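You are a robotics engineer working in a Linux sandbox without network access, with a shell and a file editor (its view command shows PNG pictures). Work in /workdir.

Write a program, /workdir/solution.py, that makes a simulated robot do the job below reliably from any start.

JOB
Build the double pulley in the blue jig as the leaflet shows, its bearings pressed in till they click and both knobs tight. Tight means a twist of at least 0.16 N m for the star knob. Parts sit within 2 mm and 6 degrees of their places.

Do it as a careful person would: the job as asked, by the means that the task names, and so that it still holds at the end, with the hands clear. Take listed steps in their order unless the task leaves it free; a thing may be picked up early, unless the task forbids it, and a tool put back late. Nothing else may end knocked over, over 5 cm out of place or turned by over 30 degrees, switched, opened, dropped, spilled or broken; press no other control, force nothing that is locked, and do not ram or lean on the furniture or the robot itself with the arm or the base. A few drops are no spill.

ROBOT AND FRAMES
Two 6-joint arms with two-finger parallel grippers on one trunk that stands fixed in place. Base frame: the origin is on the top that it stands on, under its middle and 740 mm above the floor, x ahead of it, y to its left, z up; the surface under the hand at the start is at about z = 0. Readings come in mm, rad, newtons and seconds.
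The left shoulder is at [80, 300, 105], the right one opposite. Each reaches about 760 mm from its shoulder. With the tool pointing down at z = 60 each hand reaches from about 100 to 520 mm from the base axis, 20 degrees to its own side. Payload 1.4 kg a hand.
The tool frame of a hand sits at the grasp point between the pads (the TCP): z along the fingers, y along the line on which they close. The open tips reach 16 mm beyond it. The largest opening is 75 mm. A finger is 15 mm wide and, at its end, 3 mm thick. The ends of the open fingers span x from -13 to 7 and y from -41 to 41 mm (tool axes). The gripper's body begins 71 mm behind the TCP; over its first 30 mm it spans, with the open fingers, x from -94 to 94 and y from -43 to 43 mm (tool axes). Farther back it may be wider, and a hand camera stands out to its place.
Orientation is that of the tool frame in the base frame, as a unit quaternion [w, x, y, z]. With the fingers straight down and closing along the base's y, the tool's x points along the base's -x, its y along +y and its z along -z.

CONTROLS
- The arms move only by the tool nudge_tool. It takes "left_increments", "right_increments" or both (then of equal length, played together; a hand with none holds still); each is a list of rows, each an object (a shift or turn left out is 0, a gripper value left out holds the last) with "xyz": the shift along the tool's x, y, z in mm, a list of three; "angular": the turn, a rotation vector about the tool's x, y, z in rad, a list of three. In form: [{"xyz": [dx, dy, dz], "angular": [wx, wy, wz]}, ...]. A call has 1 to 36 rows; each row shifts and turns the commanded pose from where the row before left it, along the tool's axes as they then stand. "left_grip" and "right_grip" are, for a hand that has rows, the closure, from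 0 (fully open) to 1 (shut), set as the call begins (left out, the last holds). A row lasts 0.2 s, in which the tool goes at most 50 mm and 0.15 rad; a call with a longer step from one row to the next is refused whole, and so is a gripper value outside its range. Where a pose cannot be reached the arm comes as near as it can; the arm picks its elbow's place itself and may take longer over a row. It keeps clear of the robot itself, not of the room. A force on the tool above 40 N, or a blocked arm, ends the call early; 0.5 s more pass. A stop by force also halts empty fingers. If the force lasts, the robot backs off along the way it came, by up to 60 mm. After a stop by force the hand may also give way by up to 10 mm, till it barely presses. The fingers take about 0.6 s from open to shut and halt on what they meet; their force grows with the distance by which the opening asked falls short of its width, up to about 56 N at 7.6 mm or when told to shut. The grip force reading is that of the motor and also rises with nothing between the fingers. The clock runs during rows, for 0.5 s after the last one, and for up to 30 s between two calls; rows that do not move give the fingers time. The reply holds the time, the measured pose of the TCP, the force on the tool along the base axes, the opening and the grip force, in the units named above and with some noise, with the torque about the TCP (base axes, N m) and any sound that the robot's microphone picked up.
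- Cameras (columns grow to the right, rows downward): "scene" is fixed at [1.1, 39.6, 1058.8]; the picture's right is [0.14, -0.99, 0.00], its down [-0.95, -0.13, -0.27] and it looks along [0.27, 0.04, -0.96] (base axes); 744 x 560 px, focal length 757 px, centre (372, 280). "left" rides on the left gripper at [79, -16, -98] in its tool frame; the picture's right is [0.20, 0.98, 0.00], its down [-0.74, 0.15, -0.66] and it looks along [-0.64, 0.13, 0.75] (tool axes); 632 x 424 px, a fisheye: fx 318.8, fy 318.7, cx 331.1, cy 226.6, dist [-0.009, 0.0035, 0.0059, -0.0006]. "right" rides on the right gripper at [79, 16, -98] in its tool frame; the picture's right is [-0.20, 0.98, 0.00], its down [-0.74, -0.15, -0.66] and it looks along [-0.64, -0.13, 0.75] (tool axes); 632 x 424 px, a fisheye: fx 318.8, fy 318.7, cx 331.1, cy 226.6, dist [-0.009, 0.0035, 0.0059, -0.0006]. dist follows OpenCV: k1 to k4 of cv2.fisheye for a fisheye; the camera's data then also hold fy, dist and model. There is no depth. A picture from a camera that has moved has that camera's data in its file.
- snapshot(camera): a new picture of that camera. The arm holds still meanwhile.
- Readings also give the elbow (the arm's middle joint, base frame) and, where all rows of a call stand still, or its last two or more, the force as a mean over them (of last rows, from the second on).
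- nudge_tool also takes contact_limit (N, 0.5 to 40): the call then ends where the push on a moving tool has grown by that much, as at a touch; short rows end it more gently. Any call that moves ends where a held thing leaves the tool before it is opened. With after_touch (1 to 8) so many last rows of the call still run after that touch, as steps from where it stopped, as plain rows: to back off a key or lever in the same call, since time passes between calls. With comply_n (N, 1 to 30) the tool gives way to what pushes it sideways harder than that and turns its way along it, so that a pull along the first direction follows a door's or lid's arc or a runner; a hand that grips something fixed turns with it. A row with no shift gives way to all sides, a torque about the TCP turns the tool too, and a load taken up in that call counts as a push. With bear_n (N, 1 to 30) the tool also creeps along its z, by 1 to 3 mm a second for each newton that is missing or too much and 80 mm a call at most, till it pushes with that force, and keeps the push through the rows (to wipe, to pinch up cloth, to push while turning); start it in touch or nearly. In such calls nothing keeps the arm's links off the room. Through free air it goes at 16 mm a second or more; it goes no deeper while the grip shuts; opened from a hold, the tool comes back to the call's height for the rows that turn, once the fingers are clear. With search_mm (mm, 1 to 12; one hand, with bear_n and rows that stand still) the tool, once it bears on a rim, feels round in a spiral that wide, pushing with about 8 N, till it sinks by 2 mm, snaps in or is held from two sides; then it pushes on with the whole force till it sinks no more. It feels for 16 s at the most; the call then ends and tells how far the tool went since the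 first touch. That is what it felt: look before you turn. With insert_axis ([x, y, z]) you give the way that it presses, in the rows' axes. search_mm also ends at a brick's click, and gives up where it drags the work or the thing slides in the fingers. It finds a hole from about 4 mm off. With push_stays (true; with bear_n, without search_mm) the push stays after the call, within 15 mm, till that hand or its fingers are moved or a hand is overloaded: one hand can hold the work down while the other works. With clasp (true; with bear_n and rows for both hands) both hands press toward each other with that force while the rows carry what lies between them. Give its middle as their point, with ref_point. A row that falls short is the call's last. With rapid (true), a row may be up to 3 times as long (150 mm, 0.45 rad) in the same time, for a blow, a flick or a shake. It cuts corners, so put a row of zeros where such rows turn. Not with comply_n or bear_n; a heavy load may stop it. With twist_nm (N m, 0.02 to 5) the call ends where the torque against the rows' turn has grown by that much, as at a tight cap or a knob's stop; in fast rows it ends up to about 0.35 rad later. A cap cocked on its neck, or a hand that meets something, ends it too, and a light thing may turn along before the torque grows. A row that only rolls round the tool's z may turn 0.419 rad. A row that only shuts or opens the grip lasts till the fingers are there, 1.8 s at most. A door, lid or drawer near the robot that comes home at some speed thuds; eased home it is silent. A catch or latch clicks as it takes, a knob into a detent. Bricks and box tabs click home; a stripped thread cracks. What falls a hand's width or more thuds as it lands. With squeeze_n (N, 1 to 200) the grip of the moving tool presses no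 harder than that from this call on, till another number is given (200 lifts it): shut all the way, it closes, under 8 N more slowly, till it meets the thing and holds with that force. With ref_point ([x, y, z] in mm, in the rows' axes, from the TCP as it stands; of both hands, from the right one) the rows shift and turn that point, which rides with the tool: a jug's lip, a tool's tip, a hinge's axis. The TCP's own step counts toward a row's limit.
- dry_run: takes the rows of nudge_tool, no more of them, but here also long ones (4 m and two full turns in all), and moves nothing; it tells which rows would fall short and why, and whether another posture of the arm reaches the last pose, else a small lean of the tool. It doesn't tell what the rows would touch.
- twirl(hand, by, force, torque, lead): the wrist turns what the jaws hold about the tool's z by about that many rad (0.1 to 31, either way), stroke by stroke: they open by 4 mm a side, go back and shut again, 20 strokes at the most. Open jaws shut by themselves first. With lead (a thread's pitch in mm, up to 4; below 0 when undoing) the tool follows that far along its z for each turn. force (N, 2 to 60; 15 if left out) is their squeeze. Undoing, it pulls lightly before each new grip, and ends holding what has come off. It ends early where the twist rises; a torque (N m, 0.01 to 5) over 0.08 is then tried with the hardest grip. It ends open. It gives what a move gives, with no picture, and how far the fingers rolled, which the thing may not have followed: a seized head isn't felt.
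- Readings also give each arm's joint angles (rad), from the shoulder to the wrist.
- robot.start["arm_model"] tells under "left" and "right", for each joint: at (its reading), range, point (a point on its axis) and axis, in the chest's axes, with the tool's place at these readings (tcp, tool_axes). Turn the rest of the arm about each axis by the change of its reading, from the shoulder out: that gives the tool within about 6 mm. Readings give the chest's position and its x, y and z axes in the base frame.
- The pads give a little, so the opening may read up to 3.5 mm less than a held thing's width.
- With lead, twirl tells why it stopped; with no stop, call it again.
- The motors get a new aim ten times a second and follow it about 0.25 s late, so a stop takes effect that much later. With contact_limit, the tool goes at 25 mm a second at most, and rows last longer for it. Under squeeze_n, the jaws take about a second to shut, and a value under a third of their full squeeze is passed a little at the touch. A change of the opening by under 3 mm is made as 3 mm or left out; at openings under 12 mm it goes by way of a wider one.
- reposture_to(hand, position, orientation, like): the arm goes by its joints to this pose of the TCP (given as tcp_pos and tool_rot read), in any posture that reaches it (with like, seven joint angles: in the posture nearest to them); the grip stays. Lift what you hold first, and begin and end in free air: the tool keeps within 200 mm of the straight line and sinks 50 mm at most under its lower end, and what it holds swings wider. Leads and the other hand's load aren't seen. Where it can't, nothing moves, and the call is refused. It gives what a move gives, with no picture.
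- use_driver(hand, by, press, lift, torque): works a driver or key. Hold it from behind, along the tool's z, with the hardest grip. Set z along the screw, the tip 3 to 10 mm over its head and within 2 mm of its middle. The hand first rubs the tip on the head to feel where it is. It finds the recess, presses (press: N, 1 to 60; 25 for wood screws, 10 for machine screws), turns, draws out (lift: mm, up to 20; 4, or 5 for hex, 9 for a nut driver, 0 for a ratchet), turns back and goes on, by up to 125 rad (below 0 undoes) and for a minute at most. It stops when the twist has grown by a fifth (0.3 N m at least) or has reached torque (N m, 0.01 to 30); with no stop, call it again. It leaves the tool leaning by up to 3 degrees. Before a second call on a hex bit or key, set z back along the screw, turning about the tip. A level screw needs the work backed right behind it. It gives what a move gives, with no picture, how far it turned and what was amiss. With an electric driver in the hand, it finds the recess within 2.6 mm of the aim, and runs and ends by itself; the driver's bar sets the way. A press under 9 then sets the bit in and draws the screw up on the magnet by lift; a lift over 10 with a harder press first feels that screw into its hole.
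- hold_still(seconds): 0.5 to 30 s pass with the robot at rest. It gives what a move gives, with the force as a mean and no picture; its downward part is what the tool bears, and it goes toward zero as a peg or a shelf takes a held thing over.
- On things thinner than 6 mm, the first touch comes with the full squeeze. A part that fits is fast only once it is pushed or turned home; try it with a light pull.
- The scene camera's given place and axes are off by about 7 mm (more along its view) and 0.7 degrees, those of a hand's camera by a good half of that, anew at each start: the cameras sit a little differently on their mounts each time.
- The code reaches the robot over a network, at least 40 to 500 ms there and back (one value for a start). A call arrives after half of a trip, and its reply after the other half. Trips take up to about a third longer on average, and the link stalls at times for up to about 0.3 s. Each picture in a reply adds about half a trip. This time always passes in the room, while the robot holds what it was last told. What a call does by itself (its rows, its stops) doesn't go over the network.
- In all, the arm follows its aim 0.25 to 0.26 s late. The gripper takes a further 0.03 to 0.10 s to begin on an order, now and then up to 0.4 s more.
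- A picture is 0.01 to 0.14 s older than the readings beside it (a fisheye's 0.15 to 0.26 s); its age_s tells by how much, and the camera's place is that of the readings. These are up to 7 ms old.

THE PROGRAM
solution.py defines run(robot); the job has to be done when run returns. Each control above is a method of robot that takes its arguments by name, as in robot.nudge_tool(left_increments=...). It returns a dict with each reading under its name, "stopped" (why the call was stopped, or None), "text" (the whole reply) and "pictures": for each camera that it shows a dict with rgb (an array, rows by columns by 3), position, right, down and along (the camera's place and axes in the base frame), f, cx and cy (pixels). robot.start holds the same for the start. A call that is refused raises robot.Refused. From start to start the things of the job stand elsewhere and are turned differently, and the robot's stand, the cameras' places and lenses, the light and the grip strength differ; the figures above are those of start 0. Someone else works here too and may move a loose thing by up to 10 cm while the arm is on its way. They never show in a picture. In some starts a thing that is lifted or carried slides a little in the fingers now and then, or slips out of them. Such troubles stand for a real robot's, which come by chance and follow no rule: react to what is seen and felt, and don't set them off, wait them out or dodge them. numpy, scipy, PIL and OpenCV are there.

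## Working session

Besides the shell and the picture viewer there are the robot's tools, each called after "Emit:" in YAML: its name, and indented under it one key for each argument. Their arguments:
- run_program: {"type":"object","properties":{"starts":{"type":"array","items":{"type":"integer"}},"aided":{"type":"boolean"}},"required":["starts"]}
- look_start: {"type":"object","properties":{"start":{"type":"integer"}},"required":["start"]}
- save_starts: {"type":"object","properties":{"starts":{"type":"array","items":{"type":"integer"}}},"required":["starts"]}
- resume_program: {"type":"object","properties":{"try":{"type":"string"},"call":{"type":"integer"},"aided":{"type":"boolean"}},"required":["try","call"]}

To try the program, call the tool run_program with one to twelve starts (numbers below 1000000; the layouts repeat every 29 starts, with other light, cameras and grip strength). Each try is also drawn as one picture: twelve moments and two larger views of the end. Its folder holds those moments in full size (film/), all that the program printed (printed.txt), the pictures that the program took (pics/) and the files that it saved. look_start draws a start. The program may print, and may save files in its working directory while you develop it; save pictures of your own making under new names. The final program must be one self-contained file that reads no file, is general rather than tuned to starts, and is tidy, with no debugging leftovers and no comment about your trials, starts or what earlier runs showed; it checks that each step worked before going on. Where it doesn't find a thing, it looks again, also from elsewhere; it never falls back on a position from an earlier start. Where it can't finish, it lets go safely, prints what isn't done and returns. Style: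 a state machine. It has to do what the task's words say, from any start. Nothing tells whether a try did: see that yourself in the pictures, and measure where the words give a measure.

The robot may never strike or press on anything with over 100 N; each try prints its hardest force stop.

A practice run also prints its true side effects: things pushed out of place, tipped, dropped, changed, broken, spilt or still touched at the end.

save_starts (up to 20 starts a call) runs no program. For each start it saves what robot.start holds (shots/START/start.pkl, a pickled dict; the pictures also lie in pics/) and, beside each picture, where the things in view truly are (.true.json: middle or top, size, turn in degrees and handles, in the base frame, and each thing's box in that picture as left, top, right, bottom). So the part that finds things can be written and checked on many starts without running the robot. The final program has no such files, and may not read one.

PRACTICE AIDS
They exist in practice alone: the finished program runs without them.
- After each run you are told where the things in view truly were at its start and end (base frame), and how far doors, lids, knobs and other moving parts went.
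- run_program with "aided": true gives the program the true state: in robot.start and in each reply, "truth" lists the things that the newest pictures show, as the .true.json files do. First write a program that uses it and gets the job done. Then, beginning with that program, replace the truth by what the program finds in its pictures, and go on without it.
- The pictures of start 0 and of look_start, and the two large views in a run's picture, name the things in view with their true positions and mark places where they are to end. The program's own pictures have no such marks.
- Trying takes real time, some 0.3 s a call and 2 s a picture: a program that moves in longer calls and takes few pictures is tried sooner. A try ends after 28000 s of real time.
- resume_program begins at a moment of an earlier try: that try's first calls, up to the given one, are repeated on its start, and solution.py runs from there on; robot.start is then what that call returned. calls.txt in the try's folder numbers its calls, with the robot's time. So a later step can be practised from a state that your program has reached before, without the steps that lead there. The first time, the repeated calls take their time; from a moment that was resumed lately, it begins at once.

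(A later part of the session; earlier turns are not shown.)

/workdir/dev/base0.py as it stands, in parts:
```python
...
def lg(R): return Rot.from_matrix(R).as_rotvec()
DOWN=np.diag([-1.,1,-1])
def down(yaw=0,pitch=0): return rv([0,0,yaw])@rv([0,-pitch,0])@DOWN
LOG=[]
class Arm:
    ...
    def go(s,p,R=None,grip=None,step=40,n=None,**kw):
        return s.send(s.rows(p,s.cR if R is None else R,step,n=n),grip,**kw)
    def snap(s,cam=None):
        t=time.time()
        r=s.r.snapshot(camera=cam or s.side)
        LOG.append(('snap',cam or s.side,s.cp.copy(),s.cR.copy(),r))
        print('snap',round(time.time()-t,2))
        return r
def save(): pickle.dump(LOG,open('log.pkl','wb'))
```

```bash
cd /workdir; cat > tmp/top.py <<'E'
import pickle, numpy as np, cv2, json
def proj(c,P):
    d=P-c['position']; x=d@c['right'];y=d@c['down'];z=d@c['along']
    return np.stack([c['cx']+c['f']*x/z,c['cy']+c['f']*y/z],-1)
S=3.2
X,Y=np.meshgrid(np.arange(800,-50,-S),np.arange(700,-650,-S),indexing='ij')
P=np.stack([X,Y,0*X],-1)
ims=[]
col={'side plate':(0,0,255),'axle bolt':(255,255,255),'flanged bush':(0,255,255),'pulley wheel':(255,0,255),'spacer':(255,255,0),'washer':(255,128,0),'ball bearing':(0,128,255),'star knob':(0,255,0)}
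for i in range(30):
    s=pickle.load(open(f'shots/{i}/start.pkl','rb'));c=s['pictures']['scene']
    uv=proj(c,P).astype(np.float32)
    im=cv2.remap(c['rgb'][:,:,::-1].copy(),uv[...,0],uv[...,1],1)
    seen={}
    for cn in ('scene','left','right'):
        for t in json.load(open(f'shots/{i}/pics/000_{cn}.true.json'))['things']: seen[(t['name'],tuple(t['centre']))]=t
    for (n,p),t in seen.items():
        if n in col: cv2.circle(im,(int((700-p[1])/S),int((800-p[0])/S)),7,col[n],1)
    for y in (300,-300): cv2.circle(im,(int((700-y)/S),int((800-60)/S)),int(480/S),(200,200,200),1)
    cv2.putText(im,str(i),(5,22),0,.8,(0,255,255),2)
    ims.append(im)
cv2.imwrite('tmp/a.png',np.vstack([np.hstack(ims[k*5:k*5+5]) for k in range(6)]))
E
python3 tmp/top.py
```

```text
(no output)
```

View /workdir/tmp/a.png

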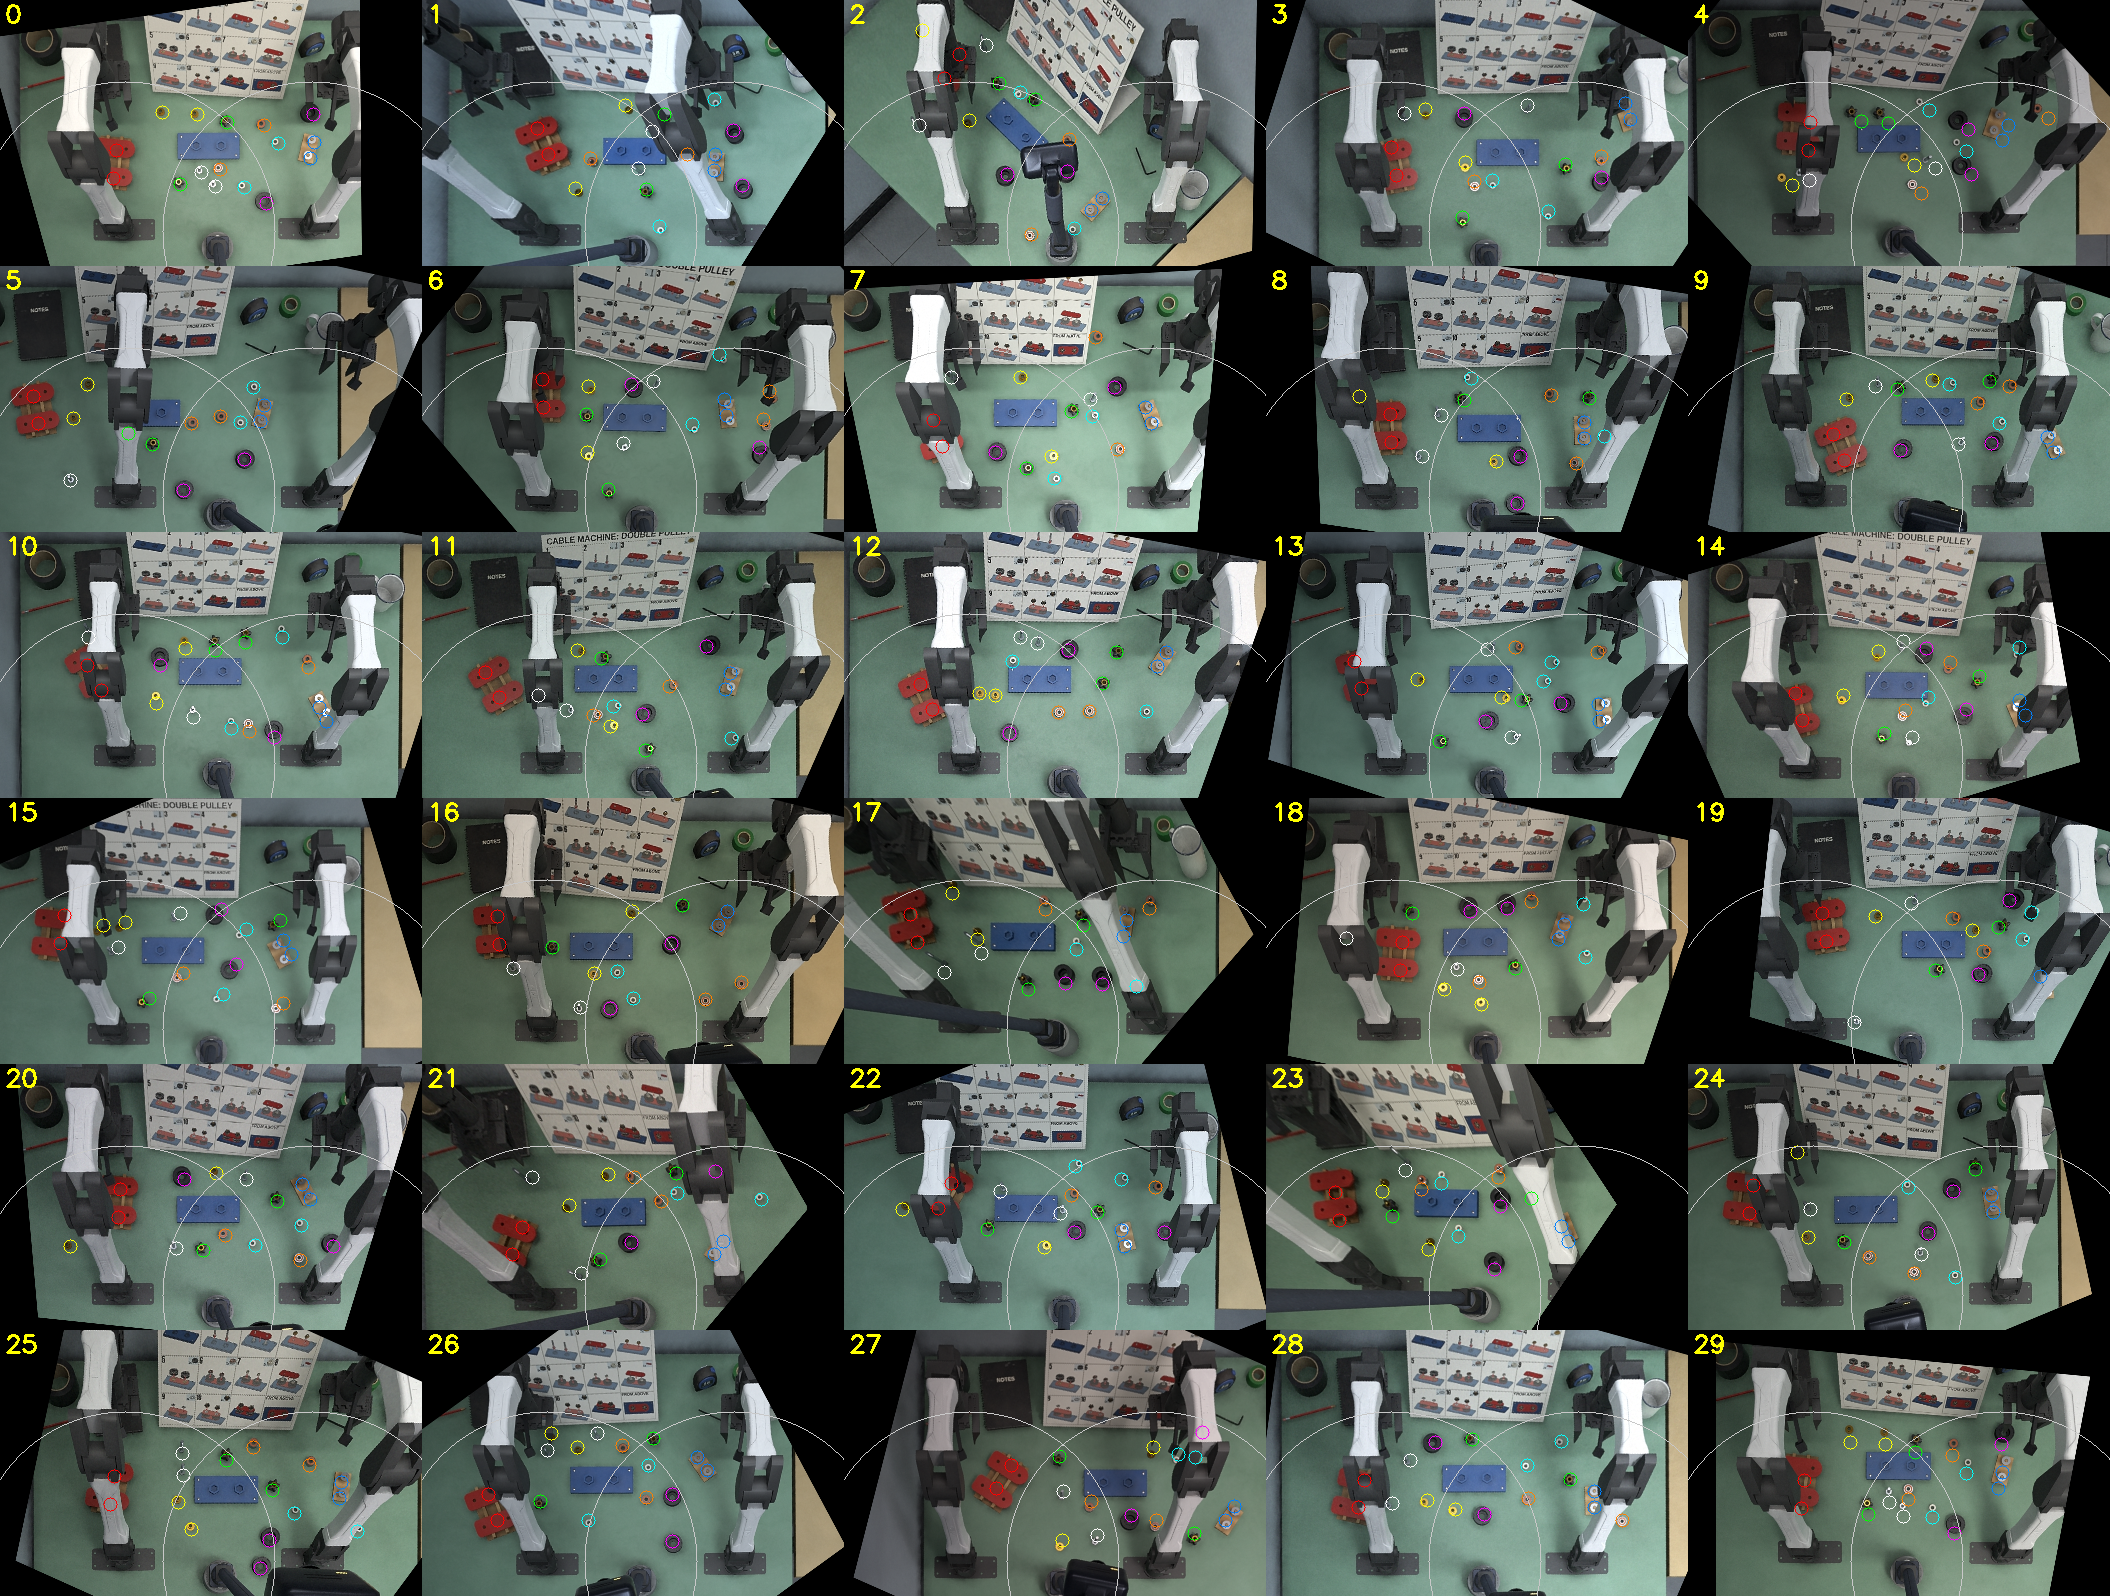

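```bash
cd /workdir; cat > tmp/k.py <<'E'
import pickle,numpy as np
from scipy.spatial.transform import Rotation as Rot
np.set_printoptions(suppress=True,precision=2,linewidth=160)
def rv(v): return Rot.from_rotvec(v).as_matrix()
def qmat(q): return Rot.from_quat([q[1],q[2],q[3],q[0]]).as_matrix()
def fk(m,q):
    R=np.eye(3);t=np.zeros(3)
    for a,p,ax,qq in zip(m['at'],m['point'],m['axis'],q):
        Ri=rv(np.array(ax)*(qq-a));p=np.array(p)
        t=t+R@(p-Ri@p);R=R@Ri
    return R@m['tcp']+t,R@np.array(m['tool_axes']).T
s=pickle.load(open('shots/0/start.pkl','rb'))
L=pickle.load(open('runs/003_start0/log.pkl','rb'))
for e in L[:24]+L[-10:]:
    if e[0]!='nudge':continue
    r=e[-1];sd='left' if 'left_increments' in e[1] else 'right'
    p,R=fk(s['arm_model'][sd],r[sd+'_joint angles'])
    print(sd,p+[0,0,105]-r[sd+'_tcp_pos'],np.degrees(Rot.from_matrix(R@qmat(r[sd+'_tool_rot']).T).as_rotvec()))
for i in (0,1,2,10):
  s=pickle.load(open(f'shots/{i}/start.pkl','rb'))
  for sd in ('left','right'):
    m=s['arm_model'][sd]
    q=[0,0,0,np.pi/2,np.pi/2,np.pi/2,0]
    R=np.eye(3);t=np.zeros(3);o=[]
    for a,p,ax,qq in zip(m['at'],m['point'],m['axis'],q):
        o.append(R@np.array(p)+t)
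        Ri=rv(np.array(ax)*(qq-a));p=np.array(p)
        t=t+R@(p-Ri@p);R=R@Ri
    print(i,sd,np.array(o).ravel(),fk(m,q)[0],fk(m,q)[1].ravel(), s['chest position'])
    c=s['pictures'][sd];Rt=qmat(s[sd+'_tool_rot'])
    print('   cam',Rt.T@(c['position']-s[sd+'_tcp_pos']),(Rt.T@np.array([c['right'],c['down'],c['along']]).T).T.ravel().round(3).tolist(),c['f'],c['cx'],c['cy'],c['dist'])
E
python3 tmp/k.py
```

```text
left [-0.35  0.09 -0.03] [ 0.07  0.01 -0.  ]
left [-0.28 -0.25 -0.14] [-0.03 -0.01 -0.03]
left [-0.2  -0.13  0.28] [ 0.06 -0.01  0.04]
left [-0.12 -0.17 -0.01] [-0.01 -0.05 -0.04]
left [ 0.16  0.25 -0.06] [-0.04  0.03  0.07]
left [0.06 0.23 0.16] [0.02 0.08 0.08]
left [-0.   -0.04 -0.05] [ 0.06 -0.13  0.04]
left [-0.3  -0.41 -0.2 ] [-0.07  0.03 -0.07]
left [ 0.27 -0.15  0.08] [-0.02  0.02 -0.05]
left [-0.06  0.04  0.46] [-0.02  0.02 -0.05]
left [-0.31 -0.12  0.  ] [-0.04 -0.02 -0.18]
left [-0.31 -0.12  0.  ] [-0.04 -0.02 -0.18]
left [-0.31 -0.12  0.  ] [-0.04 -0.02 -0.18]
left [-0.31 -0.12  0.  ] [-0.04 -0.02 -0.18]
right [ 0.33 -0.04  0.27] [-0.09 -0.09  0.  ]
right [-0.59  0.68 -0.02] [-0.01 -0.02  0.06]
right [ 0.17 -0.04  0.15] [-0.01 -0.13  0.06]
right [ 0.12  0.29 -0.07] [-0.01 -0.1   0.12]
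right [ 0.16 -0.08  0.19] [-0.01 -0.15  0.  ]
0 left [ 60.   300.   -40.9   80.   300.     0.    80.   300.     0.    79.93 299.94 264.05 325.02 299.97 323.98 364.53 299.96 250.04 324.98 299.96 214.68] [280.96 299.97  83.72] [-1.  0.  0.  0.  1.  0. -0.  0. -1.] [0.1, -0.1, 105.2]
   cam [ 78.03 -16.44 -98.51] [0.203, 0.979, 0.002, -0.739, 0.155, -0.656, -0.643, 0.132, 0.755] 318.8 331.1 226.6 [-0.01  0.    0.01 -0.  ]
0 right [  60.   -300.    -40.9    80.   -299.98   -0.     80.   -299.98    0.     79.99 -299.93  264.03  324.95 -299.94  324.08  364.48 -300.    250.09  324.99
 -299.98  214.78] [ 280.94 -299.96   83.76] [-1. -0.  0. -0.  1. -0. -0. -0. -1.] [0.1, -0.1, 105.2]
   cam [ 78.53  16.14 -97.87] [-0.203, 0.979, 0.002, -0.739, -0.152, -0.656, -0.642, -0.134, 0.755] 318.8 331.1 226.6 [-0.01  0.    0.01 -0.  ]
1 left [ 60.   300.   -40.9   80.   299.99   0.    80.   299.99   0.    79.97 299.93 264.05 324.92 299.91 324.   364.44 300.   250.   324.95 299.95 214.7 ] [280.93 299.98  83.7 ] [-1.  0.  0.  0.  1.  0. -0.  0. -1.] [-0.1, 0.0, 105.0]
   cam [ 78.   -16.59 -98.29] [0.203, 0.979, 0.002, -0.738, 0.154, -0.657, -0.644, 0.132, 0.754] 318.8 331.1 226.6 [-0.01  0.    0.01 -0.  ]
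1 right [  60.   -300.    -40.9    80.   -299.97    0.     80.   -299.97    0.     79.98 -299.97  264.01  324.94 -299.95  324.01  364.46 -299.98  250.07  325.03
 -299.94  214.71] [ 280.99 -300.02   83.75] [-1. -0.  0. -0.  1. -0. -0. -0. -1.] [-0.1, 0.0, 105.0]
   cam [ 78.77  15.98 -97.69] [-0.203, 0.979, 0.003, -0.739, -0.151, -0.657, -0.643, -0.136, 0.754] 318.8 331.1 226.6 [-0.01  0.    0.01 -0.  ]
2 left [ 60.   300.   -40.9   80.   299.99   0.    80.   299.99   0.    79.98 299.97 264.06 324.99 299.96 324.09 364.51 300.03 250.09 324.93 300.01 214.79] [281.01 300.    83.79] [-1. -0.  0. -0.  1.  0. -0.  0. -1.] [0.0, 0.1, 105.2]
   cam [ 76.04 -16.04 -95.52] [0.204, 0.979, -0.002, -0.74, 0.153, -0.655, -0.641, 0.134, 0.756] 318.8 331.1 226.6 [-0.01  0.    0.01 -0.  ]
2 right [  60.   -300.    -40.9    80.   -300.      0.     80.   -300.      0.     79.99 -299.99  264.05  324.98 -300.02  323.98  364.57 -300.01  250.03  325.01
 -300.01  214.68] [ 280.98 -299.98   83.72] [-1.  0. -0.  0.  1. -0.  0. -0. -1.] [0.0, 0.1, 105.2]
   cam [ 78.16  15.85 -97.61] [-0.203, 0.979, -0.001, -0.74, -0.154, -0.655, -0.641, -0.132, 0.756] 318.8 331.1 226.6 [-0.01  0.    0.01 -0.  ]
10 left [ 60.   300.   -40.9   80.   299.99   0.    80.   299.99   0.    79.98 299.99 264.06 324.98 300.03 324.07 364.49 300.01 250.01 324.96 300.04 214.77] [280.99 300.04  83.75] [-1. -0. -0. -0.  1. -0.  0. -0. -1.] [0.1, -0.2, 105.1]
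   cam [ 78.25 -16.94 -98.3 ] [0.203, 0.979, 0.001, -0.738, 0.153, -0.657, -0.644, 0.133, 0.754] 318.8 331.1 226.6 [-0.01  0.    0.01 -0.  ]
10 right [  60.   -300.    -40.9    80.   -299.99    0.     80.   -299.99    0.     80.01 -300.01  264.05  324.96 -299.95  324.05  364.43 -300.03  250.05  324.99
 -300.01  214.74] [ 281.04 -299.98   83.78] [-1. -0.  0. -0.  1.  0. -0.  0. -1.] [0.1, -0.2, 105.1]
   cam [ 78.41  15.74 -97.69] [-0.202, 0.979, 0.002, -0.738, -0.151, -0.657, -0.643, -0.134, 0.754] 318.8 331.1 226.6 [-0.01  0.    0.01 -0.  ]
```

```bash
cd /workdir; cat > dev/kin0.py <<'E'
SIGN={'left':1.0,'right':-1.0}
def rx(a): c,s=np.cos(a),np.sin(a); return np.array([[1,0,0],[0,c,-s],[0,s,c]])
def ry(a): c,s=np.cos(a),np.sin(a); return np.array([[c,0,s],[0,1,0],[-s,0,c]])
def rz(a): c,s=np.cos(a),np.sin(a); return np.array([[c,-s,0],[s,c,0],[0,0,1]])
LOW=np.array([-2.5,-1.536,-1.536,-3.1,-1.536,-2.059]);HIGH=np.array([2.5,2.059,1.483,-.035,1.536,2.059])
def fk(side,a):
    R=rz(a[0]);p=np.array([60,300*SIGN[side],105.])+R@[20,0,0]
    R=R@ry(a[1]);p=p+R@[0,0,264]
    R=R@ry(a[2]);p=p+R@[245,0,60]
    R=R@ry(a[3]);p=p+R@[0,0,-74]
    R=R@rx(a[4])@rz(a[5]);p=p+R@[-44,0,-166.3]
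    return p,R@DOWN
def ik(side,p,R):
    M=R@DOWN
    w=np.array(p)-M@[-44,0,-166.3]-[60,300*SIGN[side],105.]
    a1=np.arctan2(w[1],w[0])
    N=rz(-a1)@M
    a5=np.arcsin(np.clip(-N[1,2],-1,1));s=np.arctan2(N[0,2],N[2,2]);a6=np.arctan2(N[1,0],N[1,1])
    r=np.hypot(w[0],w[1])-20+74*np.sin(s);z=w[2]+74*np.cos(s)
    l1,l2=264,np.hypot(245,60);d=np.hypot(r,z)
    if d>l1+l2-.5: return None
    a2=np.arctan2(r,z)-np.arccos(np.clip((l1*l1+d*d-l2*l2)/(2*l1*d),-1,1))
    f=np.arctan2(60,245)-np.arctan2(z-l1*np.cos(a2),r-l1*np.sin(a2))
    return np.array([a1,a2,f-a2,s-f,a5,a6])
def margin(side,p,R):
    a=ik(side,p,R)
    return -1 if a is None else min((a-LOW).min(),(HIGH-a).min())
E
cat dev/base0.py dev/kin0.py > solution.py; cat >> solution.py <<'E'
def run(robot):
    rng=np.random.default_rng(1)
    c=robot.start['pictures']['scene'];im=c['rgb'].astype(float)
    m=((im[...,2]>1.5*im[...,0])&(im[...,2]>1.25*im[...,1])).astype(np.uint8)
    n,l,st,ce=cv2.connectedComponentsWithStats(m);u,v=ce[1+np.argmax(st[1:,4])]
    d=c['along']+c['right']*(u-c['cx'])/c['f']+c['down']*(v-c['cy'])/c['f']
    J=c['position']+d*(8-c['position'][2])/d[2];print('jig',J)
    LOG.append(('start',robot.start))
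    for side in ('left','right'):
        A=Arm(robot,side);k=0
        home=A.cp.copy()
        for g in (0.,.5,1.,0.): A.go(A.cp,grip=g);A.snap()
        last=home;lastR=A.cR
        while k<26:
            yaw=rng.uniform(-2,2);pit=rng.uniform(-.1,.45);z=rng.uniform(80,170)
            R=down(yaw,pit)
            ahead=(z+98)*np.tan(.35+pit)-79
            p=np.array([J[0],J[1],z])+rz(yaw)@[-ahead*.5+rng.uniform(-30,30),rng.uniform(-30,30),0]
            if (p+R@[79,0,-98])[2]<110 or p[0]>400: continue
            w=lg(lastR.T@R)
            if min(margin(side,last+(p-last)*t,lastR@rv(w*t)) for t in np.linspace(.1,1,10))<.05: continue
            A.go(p,R);A.snap();k+=1;last,lastR=p,R
            if k%6==0:
                for dd in ([6,0,0],[-6,0,0]): A.go(A.cp+dd);A.snap()
        A.go([300,300*SIGN[side],130],down(0,.2))
    save()
E
python3 - <<'E'
exec(open('/workdir/solution.py').read())
for a in ([.3,.4,.1,-.6,.2,.7],[-.5,.9,-.3,-.9,-.3,-1.5]):
    print(ik('left',*fk('left',a)))
print(ik('left',[397.8,297.6,131.8],DOWN))
E
```

```text
[ 0.3  0.4  0.1 -0.6  0.2  0.7]
[-0.5  0.9 -0.3 -0.9 -0.3 -1.5]
[-0.00628593  0.43429261 -0.30379134 -0.13050127 -0.          0.00628593]
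```

Emit:
run_program:
  starts: [0,3,8]
  aided: true

```text
start 0: the program ran to its end; ended at 189 s after 154 calls; force stops 0; side effects: none; picture: runs/004_start0/film.png
truly, at the start (base frame, mm): side plate middle [230.0, 337.0, 18.0], turned -96.0 degrees; side plate middle [320.0, 328.0, 18.0], turned -96.0 degrees; axle bolt middle [249.0, 55.0, 26.0], turned -92.0 degrees; flanged bush middle [433.0, 69.0, 5.0], turned 40.0 degrees; pulley wheel middle [149.0, -153.0, 8.0], turned 150.0 degrees; spacer middle [341.0, -191.0, 4.0], turned 0.0 degrees; washer middle [294.0, -293.0, 17.0], turned -104.0 degrees; axle bolt middle [204.0, 12.0, 26.0], turned 99.0 degrees; flanged bush middle [441.0, 179.0, 5.0], turned 34.0 degrees; pulley wheel middle [433.0, -302.0, 8.0], turned 25.0 degrees; spacer middle [200.0, -82.0, 4.0], turned 4.0 degrees; washer middle [344.0, -306.0, 17.0], turned -104.0 degrees; ball bearing middle [257.0, -6.0, 5.0], turned -35.0 degrees; star knob middle [209.0, 121.0, 11.0], turned -172.0 degrees; ball bearing middle [399.0, -145.0, 5.0], turned 36.0 degrees; star knob middle [407.0, -29.0, 11.0], turned -101.0 degrees
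truly, at the end (base frame, mm): side plate middle [230.0, 337.0, 18.0], turned -96.0 degrees; side plate middle [320.0, 328.0, 18.0], turned -96.0 degrees; axle bolt middle [249.0, 55.0, 26.0], turned -92.0 degrees; flanged bush middle [433.0, 69.0, 5.0], turned 40.0 degrees; pulley wheel middle [149.0, -153.0, 8.0], turned 150.0 degrees; spacer middle [341.0, -191.0, 4.0], turned 0.0 degrees; washer middle [294.0, -293.0, 17.0], turned -104.0 degrees; axle bolt middle [204.0, 12.0, 26.0], turned 99.0 degrees; flanged bush middle [441.0, 179.0, 5.0], turned 34.0 degrees; pulley wheel middle [433.0, -302.0, 8.0], turned 25.0 degrees; spacer middle [200.0, -82.0, 4.0], turned 4.0 degrees; washer middle [344.0, -306.0, 17.0], turned -104.0 degrees; ball bearing middle [257.0, -6.0, 5.0], turned -35.0 degrees; star knob middle [209.0, 121.0, 11.0], turned -172.0 degrees; ball bearing middle [399.0, -145.0, 5.0], turned 36.0 degrees; star knob middle [407.0, -29.0, 11.0], turned -101.0 degrees
.79
right t 145.2 cmd [311.2   6.9 136.1] err [0.  0.5 0.6] [-0.3 -0.3  0. ] F [2.5, 2.6, 2.4] w 74.9 None [] 0.56
snap 0.84
right t 147.1 cmd [296.9  54.   98.4] err [-0.1  0.5  1.5] [0.2 0.1 0.3] F [-3.2, -6.0, -2.6] w 74.9 None [] 1.01
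snap 0.82
right t 148.9 cmd [295.3  12.8 135.3] err [ 0.8  0.4 -0.8] [-0.3 -0.2 -0.1] F [-1.0, -1.5, -2.3] w 74.9 None [] 0.89
snap 0.79
right t 150.5 cmd [326.2  28.4 114.6] err [ 1.6  0.9 -0.1] [ 0.1  0.  -0.1] F [2.8, 3.9, 1.3] w 74.9 None [] 0.74
snap 0.84
right t 154.8 cmd [338.  -57.4 138.2] err [ 1.2 -1.  -0.1] [-0.  -0.1 -0. ] F [-3.4, -1.6, -2.0] w 74.9 None [] 2.53
snap 0.78
right t 157.8 cmd [334.2  21.2 117.5] err [ 0.2  0.  -0.6] [ 0.1 -0.3  0.4] F [-3.6, -4.6, -2.3] w 74.9 None [] 1.76
snap 0.88
right t 159.9 cmd [263.1   9.7  97.8] err [ 0.4 -0.8 -0.7] [-0.2 -0.1  0.2] F [1.3, 1.9, 1.5] w 74.9 None [] 1.03
snap 1.05
right t 161.2 cmd [269.1   9.7  97.8] err [-0.7 -2.2 -0.1] [-0.2 -0.2  0. ] F [-1.1, -1.7, -0.9] w 74.9 None [] 0.67
snap 0.91
right t 162.5 cmd [263.1   9.7  97.8] err [ 0.5 -0.7  0.3] [-0.1 -0.2  0.2] F [2.9, 3.1, 0.8] w 74.9 None [] 0.61
snap 0.96
right t 164.7 cmd [274.9 -10.5 148.6] err [ 0.7 -0.2 -2.2] [-0.3  0.1 -0.4] F [-0.7, -2.7, -3.0] w 74.9 None [] 1.18
snap 0.94
right t 167.2 cmd [336.4 -20.6  88.8] err [ 0.3  0.6 -1.3] [-0.1 -0.2 -0.2] F [-2.2, -1.4, 0.6] w 74.9 None [] 1.21
snap 0.82
right t 168.9 cmd [343.4  -8.4 103.8] err [ 0.9  0.5 -1.1] [-0.  0. -0.] F [-3.2, -4.4, -1.8] w 74.9 None [] 0.78
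snap 0.85
right t 170.7 cmd [324.6   4.2  92.2] err [ 0.8  0.3 -1.5] [-0.3 -0.2  0. ] F [-3.8, -2.7, -0.9] w 74.9 None [] 0.95
snap 0.95
right t 174.5 cmd [254.9  20.8 146. ] err [ 0.9 -0.3 -0.3] [0.2 0.  0.1] F [-1.4, -3.3, -0.9] w 74.9 None [] 2.23
snap 0.97
right t 176.2 cmd [281.3  41.4  92.4] err [-0.8 -1.1 -0.6] [ 0.1 -0.2  0.4] F [-1.2, -3.2, -0.9] w 74.9 None [] 0.9
snap 0.95
right t 177.5 cmd [287.3  41.4  92.4] err [ 0.1 -1.  -0.5] [ 0.2 -0.3  0.1] F [-2.8, -4.5, -1.9] w 74.9 None [] 0.66
snap 0.9
right t 178.7 cmd [281.3  41.4  92.4] err [-0.5 -0.8 -0.8] [ 0.  -0.2  0.3] F [1.9, 3.8, 0.8] w 74.9 None [] 0.66
snap 1.08
right t 180.2 cmd [296.5  54.2 124.9] err [ 0.  -0.9  1.2] [ 0.1 -0.4  0.3] F [-2.6, -4.1, -2.2] w 74.9 None [] 0.77
snap 1.02
right t 184.9 cmd [336.6 -88.4 169.3] err [-0.1  1.2  1. ] [-0.1 -0.3 -0.2] F [1.5, 0.9, -0.4] w 74.9 None [] 2.77
snap 0.85
right t 188.9 cmd [ 300. -300.  130.] err [ 1.2 -1.9  0.5] [-0.1 -0.2  0.3] F [2.3, 0.1, -0.1] w 74.9 None [] 2.51

start 3: the program ran to its end; ended at 162 s after 154 calls; force stops 0; side effects: none; picture: runs/004_start3/film.png
truly, at the start (base frame, mm): side plate middle [240.0, 281.0, 18.0], turned -78.0 degrees; side plate middle [328.0, 299.0, 18.0], turned -78.0 degrees; axle bolt middle [436.0, 256.0, 26.0], turned 149.0 degrees; flanged bush middle [281.0, 62.0, 5.0], turned -56.0 degrees; pulley wheel middle [232.0, -375.0, 8.0], turned 103.0 degrees; spacer middle [222.0, -26.0, 4.0], turned 94.0 degrees; washer middle [419.0, -466.0, 17.0], turned -72.0 degrees; axle bolt middle [464.0, -136.0, 26.0], turned 115.0 degrees; flanged bush middle [450.0, 189.0, 5.0], turned -170.0 degrees; pulley wheel middle [438.0, 65.0, 8.0], turned 175.0 degrees; spacer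 middle [123.0, -203.0, 4.0], turned 45.0 degrees; washer middle [469.0, -450.0, 17.0], turned -72.0 degrees; ball bearing middle [219.0, 32.0, 5.0], turned -65.0 degrees; star knob middle [104.0, 71.0, 11.0], turned 24.0 degrees; ball bearing middle [300.0, -374.0, 5.0], turned 4.0 degrees; star knob middle [274.0, -258.0, 11.0], turned 92.0 degrees
truly, at the end (base frame, mm): side plate middle [240.0, 281.0, 18.0], turned -78.0 degrees; side plate middle [328.0, 299.0, 18.0], turned -78.0 degrees; axle bolt middle [436.0, 256.0, 26.0], turned 149.0 degrees; flanged bush middle [281.0, 62.0, 5.0], turned -56.0 degrees; pulley wheel middle [232.0, -375.0, 8.0], turned 103.0 degrees; spacer middle [222.0, -26.0, 4.0], turned 94.0 degrees; washer middle [419.0, -466.0, 17.0], turned -72.0 degrees; axle bolt middle [464.0, -136.0, 26.0], turned 115.0 degrees; flanged bush middle [450.0, 189.0, 5.0], turned -170.0 degrees; pulley wheel middle [438.0, 65.0, 8.0], turned 175.0 degrees; spacer middle [123.0, -203.0, 4.0], turned 45.0 degrees; washer middle [469.0, -450.0, 17.0], turned -72.0 degrees; ball bearing middle [219.0, 32.0, 5.0], turned -65.0 degrees; star knob middle [104.0, 71.0, 11.0], turned 24.0 degrees; ball bearing middle [300.0, -374.0, 5.0], turned 4.0 degrees; star knob middle [274.0, -258.0, 11.0], turned 92.0 degrees

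right t 123.7 cmd [239.2 -49.3 163.3] err [-0.2  1.2 -0.1] [-0.1  0.2 -0. ] F [1.4, 0.4, 0.3] w 74.8 None [] 0.5
snap 0.64
right t 126.9 cmd [331.5 -66.5 105.9] err [-0.2  0.5  0.7] [ 0.1 -0.2 -0.5] F [-2.3, -2.2, -1.3] w 74.8 None [] 1.74
snap 0.82
right t 128.3 cmd [ 254.5 -113.8  148.6] err [-0.9 -0.3 -1.1] [-0.2 -0.1 -0. ] F [1.9, 0.7, 0.2] w 74.8 None [] 0.82
snap 0.64
right t 130.1 cmd [291.4 -54.  136.4] err [0.1 0.3 0.8] [ 0.6 -0.1 -0.2] F [0.1, -0.8, 0.1] w 74.8 None [] 1.01
snap 0.84
right t 131.9 cmd [ 316.  -123.9   88.8] err [-0.8  0.1  0.2] [-0.1 -0.2 -0.2] F [2.0, 0.9, 1.2] w 74.8 None [] 0.92
snap 0.73
right t 133.3 cmd [ 323.  -111.7  103.8] err [-0.2  0.8  0.5] [ 0.3  0.  -0. ] F [-2.8, -1.9, -1.9] w 74.8 None [] 0.78
snap 0.75
right t 135.1 cmd [309.8 -66.7  94.8] err [0.1 0.8 0.6] [ 0.6  0.1 -0. ] F [-2.6, -3.8, -1.0] w 74.8 None [] 1.01
snap 0.86
right t 136.1 cmd [315.8 -66.7  94.8] err [-0.8  1.1  1.6] [ 0.6  0.2 -0.1] F [0.5, 0.9, 1.2] w 74.8 None [] 0.54
snap 0.81
right t 137.1 cmd [309.8 -66.7  94.8] err [-0.5 -0.7  0.6] [ 0.3  0.4 -0. ] F [3.0, 2.6, 1.9] w 74.8 None [] 0.52
snap 0.79
right t 140.9 cmd [280.1 -31.6  98.7] err [-0.3  1.2  1.1] [ 0.1  0.1 -0. ] F [-1.6, -2.6, -1.6] w 74.8 None [] 1.86
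snap 0.74
right t 145.5 cmd [304.2 -99.1  92.2] err [-0.   0.4  1.4] [-0.1 -0.2 -0.4] F [-2.0, -1.2, -1.3] w 74.8 None [] 2.28
snap 0.84
right t 150.1 cmd [ 329.8 -102.2   95.1] err [-0.3  0.1  1.4] [ 0.1 -0.1  0.1] F [-3.9, -2.3, -1.3] w 74.8 None [] 2.3
snap 0.95
right t 151.7 cmd [279.4 -74.6 147.1] err [0.1 1.  1.1] [ 0.4 -0.1  0.1] F [3.5, 2.6, 1.8] w 74.8 None [] 0.93
snap 0.79
right t 152.9 cmd [292.9 -46.3 144.5] err [-0.3  0.1  2.1] [ 0.5  0.  -0.2] F [0.1, 0.3, 0.1] w 74.8 None [] 0.69
snap 0.75
right t 155.2 cmd [234.5 -82.4 146. ] err [-0.4  0.3  1.3] [ 0.3  0.2 -0.4] F [-0.7, -0.7, -1.5] w 74.8 None [] 1.34
snap 0.96
right t 156.2 cmd [240.5 -82.4 146. ] err [-0.5 -0.4  0.9] [ 0.2  0.1 -0.3] F [-1.5, -0.5, -1.1] w 74.8 None [] 0.54
snap 0.73
right t 157.2 cmd [234.5 -82.4 146. ] err [-0.   1.2  1.3] [ 0.4  0.1 -0. ] F [0.3, -1.6, 0.0] w 74.8 None [] 0.53
snap 0.82
right t 158.6 cmd [260.9 -61.9  92.4] err [-1.2 -0.2  1.6] [-0.  0.  0.] F [-2.0, -1.4, 0.9] w 74.8 None [] 0.73
snap 0.75
right t 159.8 cmd [276.  -49.1 124.9] err [-0.4  0.5  1.8] [ 0.1  0.1 -0.2] F [-3.0, -2.0, -1.8] w 74.8 None [] 0.62
snap 0.81
right t 162.0 cmd [ 300. -300.  130.] err [-0.8  0.3  1.2] [ 0.  -0.  -0.5] F [2.1, 0.5, 0.8] w 74.8 None [] 1.18

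start 8: the program ran to its end; ended at 180 s after 154 calls; force stops 0; side effects: none; picture: runs/004_start8/film.png
truly, at the start (base frame, mm): side plate middle [236.0, 299.0, 18.0], turned -88.0 degrees; side plate middle [326.0, 302.0, 18.0], turned -88.0 degrees; axle bolt middle [189.0, 198.0, 26.0], turned 76.0 degrees; flanged bush middle [173.0, -38.0, 5.0], turned -79.0 degrees; pulley wheel middle [40.0, -106.0, 8.0], turned 94.0 degrees; spacer middle [254.0, -382.0, 4.0], turned -14.0 degrees; washer middle [247.0, -320.0, 17.0], turned -89.0 degrees; axle bolt middle [323.0, 137.0, 26.0], turned -42.0 degrees; flanged bush middle [381.0, 400.0, 5.0], turned -7.0 degrees; pulley wheel middle [190.0, -115.0, 8.0], turned -58.0 degrees; spacer middle [439.0, 44.0, 4.0], turned -16.0 degrees; washer middle [299.0, -320.0, 17.0], turned -89.0 degrees; ball bearing middle [387.0, -215.0, 5.0], turned -76.0 degrees; star knob middle [370.0, 66.0, 11.0], turned -82.0 degrees; ball bearing middle [168.0, -293.0, 5.0], turned -28.0 degrees; star knob middle [375.0, -334.0, 11.0], turned 47.0 degrees
truly, at the end (base frame, mm): side plate middle [236.0, 299.0, 18.0], turned -88.0 degrees; side plate middle [326.0, 302.0, 18.0], turned -88.0 degrees; axle bolt middle [189.0, 198.0, 26.0], turned 76.0 degrees; flanged bush middle [173.0, -38.0, 5.0], turned -79.0 degrees; pulley wheel middle [40.0, -106.0, 8.0], turned 94.0 degrees; spacer middle [254.0, -382.0, 4.0], turned -14.0 degrees; washer middle [247.0, -320.0, 17.0], turned -89.0 degrees; axle bolt middle [323.0, 137.0, 26.0], turned -42.0 degrees; flanged bush middle [381.0, 400.0, 5.0], turned -7.0 degrees; pulley wheel middle [190.0, -115.0, 8.0], turned -58.0 degrees;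 spacer middle [439.0, 44.0, 4.0], turned -16.0 degrees; washer middle [299.0, -320.0, 17.0], turned -89.0 degrees; ball bearing middle [387.0, -215.0, 5.0], turned -76.0 degrees; star knob middle [370.0, 66.0, 11.0], turned -82.0 degrees; ball bearing middle [168.0, -293.0, 5.0], turned -28.0 degrees; star knob middle [375.0, -334.0, 11.0], turned 47.0 degrees
 74.8 None [] 0.51
snap 0.66
right t 138.0 cmd [231.2   4.7 135.8] err [ 1.5  0.3 -0.1] [0.  0.3 0.1] F [1.8, 2.5, 1.1] w 74.8 None [] 0.55
snap 0.73
right t 142.6 cmd [318.  -70.6 132.6] err [-0.7  0.5 -0.8] [-0.2  0.2 -0.2] F [0.2, 0.2, 0.2] w 74.8 None [] 2.76
snap 0.92
right t 144.4 cmd [254.  -21.   91.4] err [-1.1  0.   0.1] [0.2 0.4 0.2] F [0.8, 1.4, 0.9] w 74.8 None [] 1.02
snap 0.79
right t 147.5 cmd [234.5   1.7 128.7] err [0.5 0.3 1.5] [0.2 0.1 0.3] F [-2.1, -2.3, -1.6] w 74.8 None [] 1.66
snap 0.76
right t 148.7 cmd [257.7 -37.9 136.1] err [0.8 0.7 0.2] [ 0.2  0.  -0. ] F [-2.1, -2.1, -1.5] w 74.8 None [] 0.68
snap 0.79
right t 151.1 cmd [270.6  -6.5 119.8] err [-0.2 -0.7 -0.4] [ 0.1 -0.  -0.2] F [-1.7, -3.7, -1.7] w 74.8 None [] 1.36
snap 0.86
right t 153.9 cmd [243.4   9.2  98.4] err [-0.1  0.8 -0.1] [ 0.3  0.2 -0.1] F [1.7, 2.0, 0.3] w 74.8 None [] 1.65
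snap 0.9
right t 155.0 cmd [249.4   9.2  98.4] err [-0.6  0.9  1.4] [ 0.4  0.2 -0.1] F [-2.3, -2.5, -1.1] w 74.8 None [] 0.51
snap 0.79
right t 156.1 cmd [243.4   9.2  98.4] err [0.  0.6 0.3] [ 0.2  0.3 -0.1] F [2.6, 2.1, 0.8] w 74.8 None [] 0.51
snap 0.88
right t 157.7 cmd [241.8 -32.1 135.3] err [ 0.7 -0.2 -0.3] [ 0.1  0.2 -0.2] F [-2.0, -2.8, -1.5] w 74.8 None [] 0.86
snap 0.87
right t 158.9 cmd [272.7 -16.5 114.6] err [-1.  -1.1  1.1] [ 0.1  0.5 -0.1] F [-0.9, -1.8, -0.9] w 74.8 None [] 0.63
snap 0.96
right t 163.0 cmd [ 284.5 -102.2  138.2] err [0.2 0.1 0.1] [-0.1  0.2 -0.3] F [-1.7, -1.0, -0.4] w 74.8 None [] 2.48
snap 0.79
right t 164.7 cmd [310.2 -31.8 135.2] err [-0.3  0.2  1.2] [0.4 0.2 0.1] F [-2.2, -3.2, -2.0] w 74.8 None [] 0.84
snap 0.97
right t 167.5 cmd [280.7 -23.7 117.5] err [-0.8  0.6 -0.4] [-0.   0.3  0.2] F [1.7, 2.5, 1.2] w 74.8 None [] 1.5
snap 1.09
right t 169.6 cmd [275.8 -31.9 115.2] err [ 0.2  0.  -0.7] [ 0.2  0.3 -0.1] F [-3.1, -2.7, -2.1] w 74.8 None [] 1.05
snap 0.72
right t 170.6 cmd [281.8 -31.9 115.2] err [ 0.1 -0.5 -0. ] [ 0.2  0.2 -0.2] F [-2.6, -3.1, -2.3] w 74.8 None [] 0.54
snap 0.93
right t 171.6 cmd [275.8 -31.9 115.2] err [-0.4  0.1 -0.8] [-0.1  0.4  0. ] F [3.1, 1.7, 1.3] w 74.8 None [] 0.6
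snap 0.92
right t 174.2 cmd [284.   -5.9 122.5] err [ 0.5  0.1 -0.3] [0.2 0.2 0. ] F [3.9, 4.4, 1.3] w 74.8 None [] 1.48
snap 0.9
right t 177.0 cmd [209.6 -35.2  97.8] err [1.3 0.4 0.4] [ 0.3  0.4 -0.4] F [1.4, 4.2, 1.5] w 74.8 None [] 1.81
snap 1.11
right t 179.5 cmd [ 300. -300.  130.] err [-0.6  0.   0.2] [ 0.1 -0.1 -0.2] F [-3.5, 0.1, -1.6] w 74.8 None [] 1.49
```

```bash
cd /workdir; cat > dev/tools.py <<'E'
import pickle,numpy as np,cv2,json,glob,sys
np.set_printoptions(suppress=True,precision=2,linewidth=170)
def tile(ims,n,name='tmp/a.png',scale=1):
    H=max(i.shape[0] for i in ims);W=max(i.shape[1] for i in ims)
    ims=[cv2.copyMakeBorder(np.ascontiguousarray(i if i.ndim==3 else np.dstack([i]*3)).astype(np.uint8),0,H-i.shape[0],0,W-i.shape[1],0) for i in ims]
    while len(ims)%n: ims.append(ims[0]*0)
    o=np.vstack([np.hstack(ims[k:k+n]) for k in range(0,len(ims),n)])
    if scale!=1:o=cv2.resize(o,None,fx=scale,fy=scale,interpolation=cv2.INTER_AREA if scale<1 else cv2.INTER_CUBIC)
    cv2.imwrite('/workdir/'+name,o[:,:,::-1])
def shots(run):
    L=pickle.load(open(f'/workdir/runs/{run}/log.pkl','rb'));out=[];last=None
    for e in L:
        if e[0]=='nudge':last=e[-1]
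        if e[0]=='snap' and e[1]!='scene': out.append(dict(side=e[1],pic=e[-1]['pictures'][e[1]],rep=last,truth=e[-1].get('truth')))
    return out
E
cat > tmp/v.py <<'E'
exec(open('dev/tools.py').read())
S=shots('004_start0')
print(len(S))
tile([S[i]['pic']['rgb'] for i in (4,5,7,13,20,45,50,55,60)],3)
E
python3 tmp/v.py
```

```text
76
```

View /workdir/tmp/a.png

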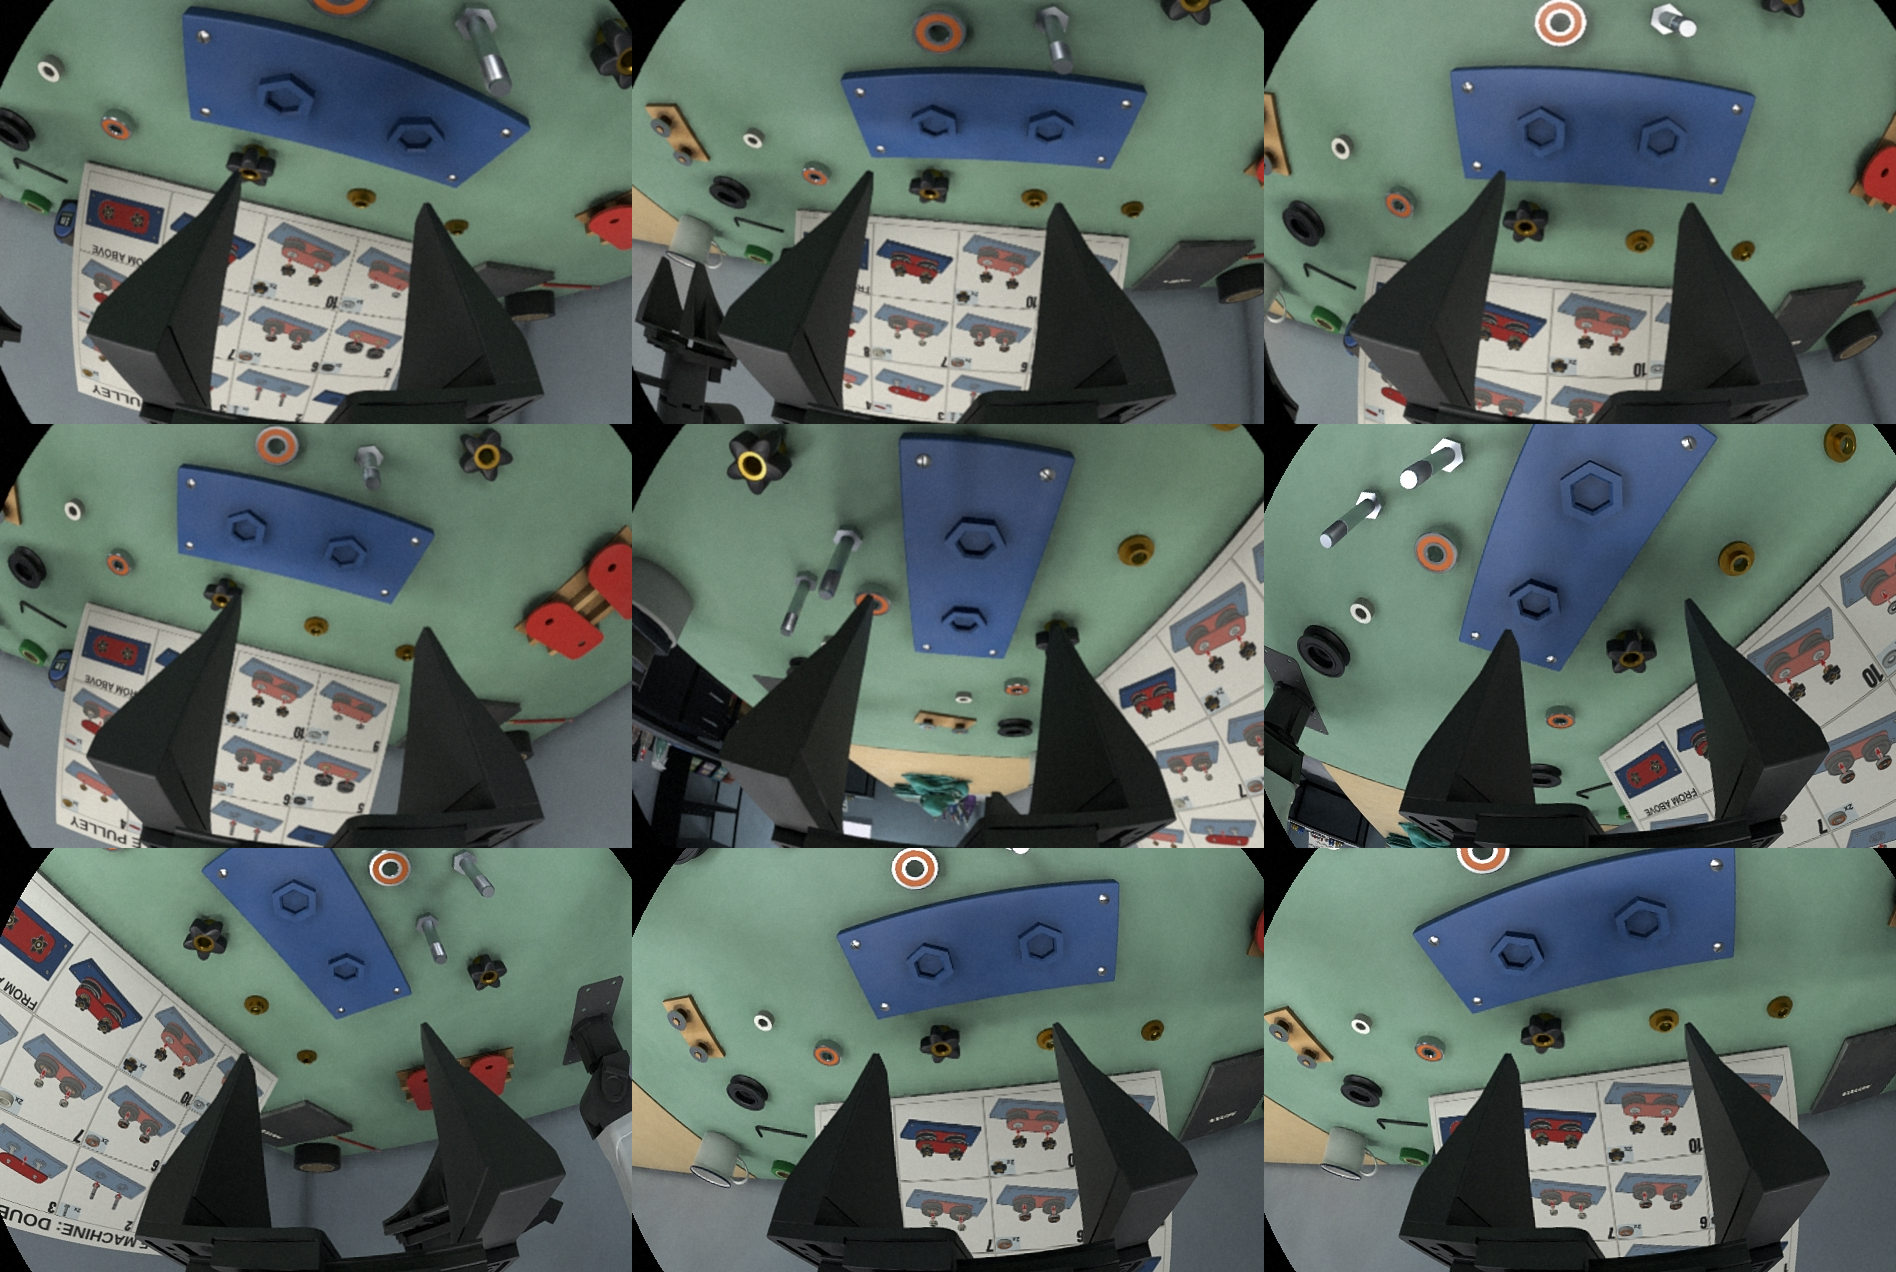

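```bash
cd /workdir; cat > tmp/v.py <<'E'
exec(open('dev/tools.py').read())
def rd(f): return cv2.imread('runs/003_start0/pics/'+f)[:,:,::-1]
def z(im,x,y,r=70,s=4): 
    im=cv2.copyMakeBorder(im,r,r,r,r,0)
    return cv2.resize(im[y:y+2*r,x:x+2*r],None,fx=s,fy=s,interpolation=cv2.INTER_CUBIC)
S=shots('004_start0')
tile([z(rd('018_left.png'),360,50),z(rd('016_left.png'),305,85),z(rd('100_right.png'),320,140),z(rd('104_right.png'),337,145),z(rd('106_right.png'),345,100),z(rd('023_left.png'),545,75),z(S[45]['pic']['rgb'],470,140),z(S[45]['pic']['rgb'],130,80)],4,scale=.9)
E
python3 tmp/v.py
```

```text
(no output)
```

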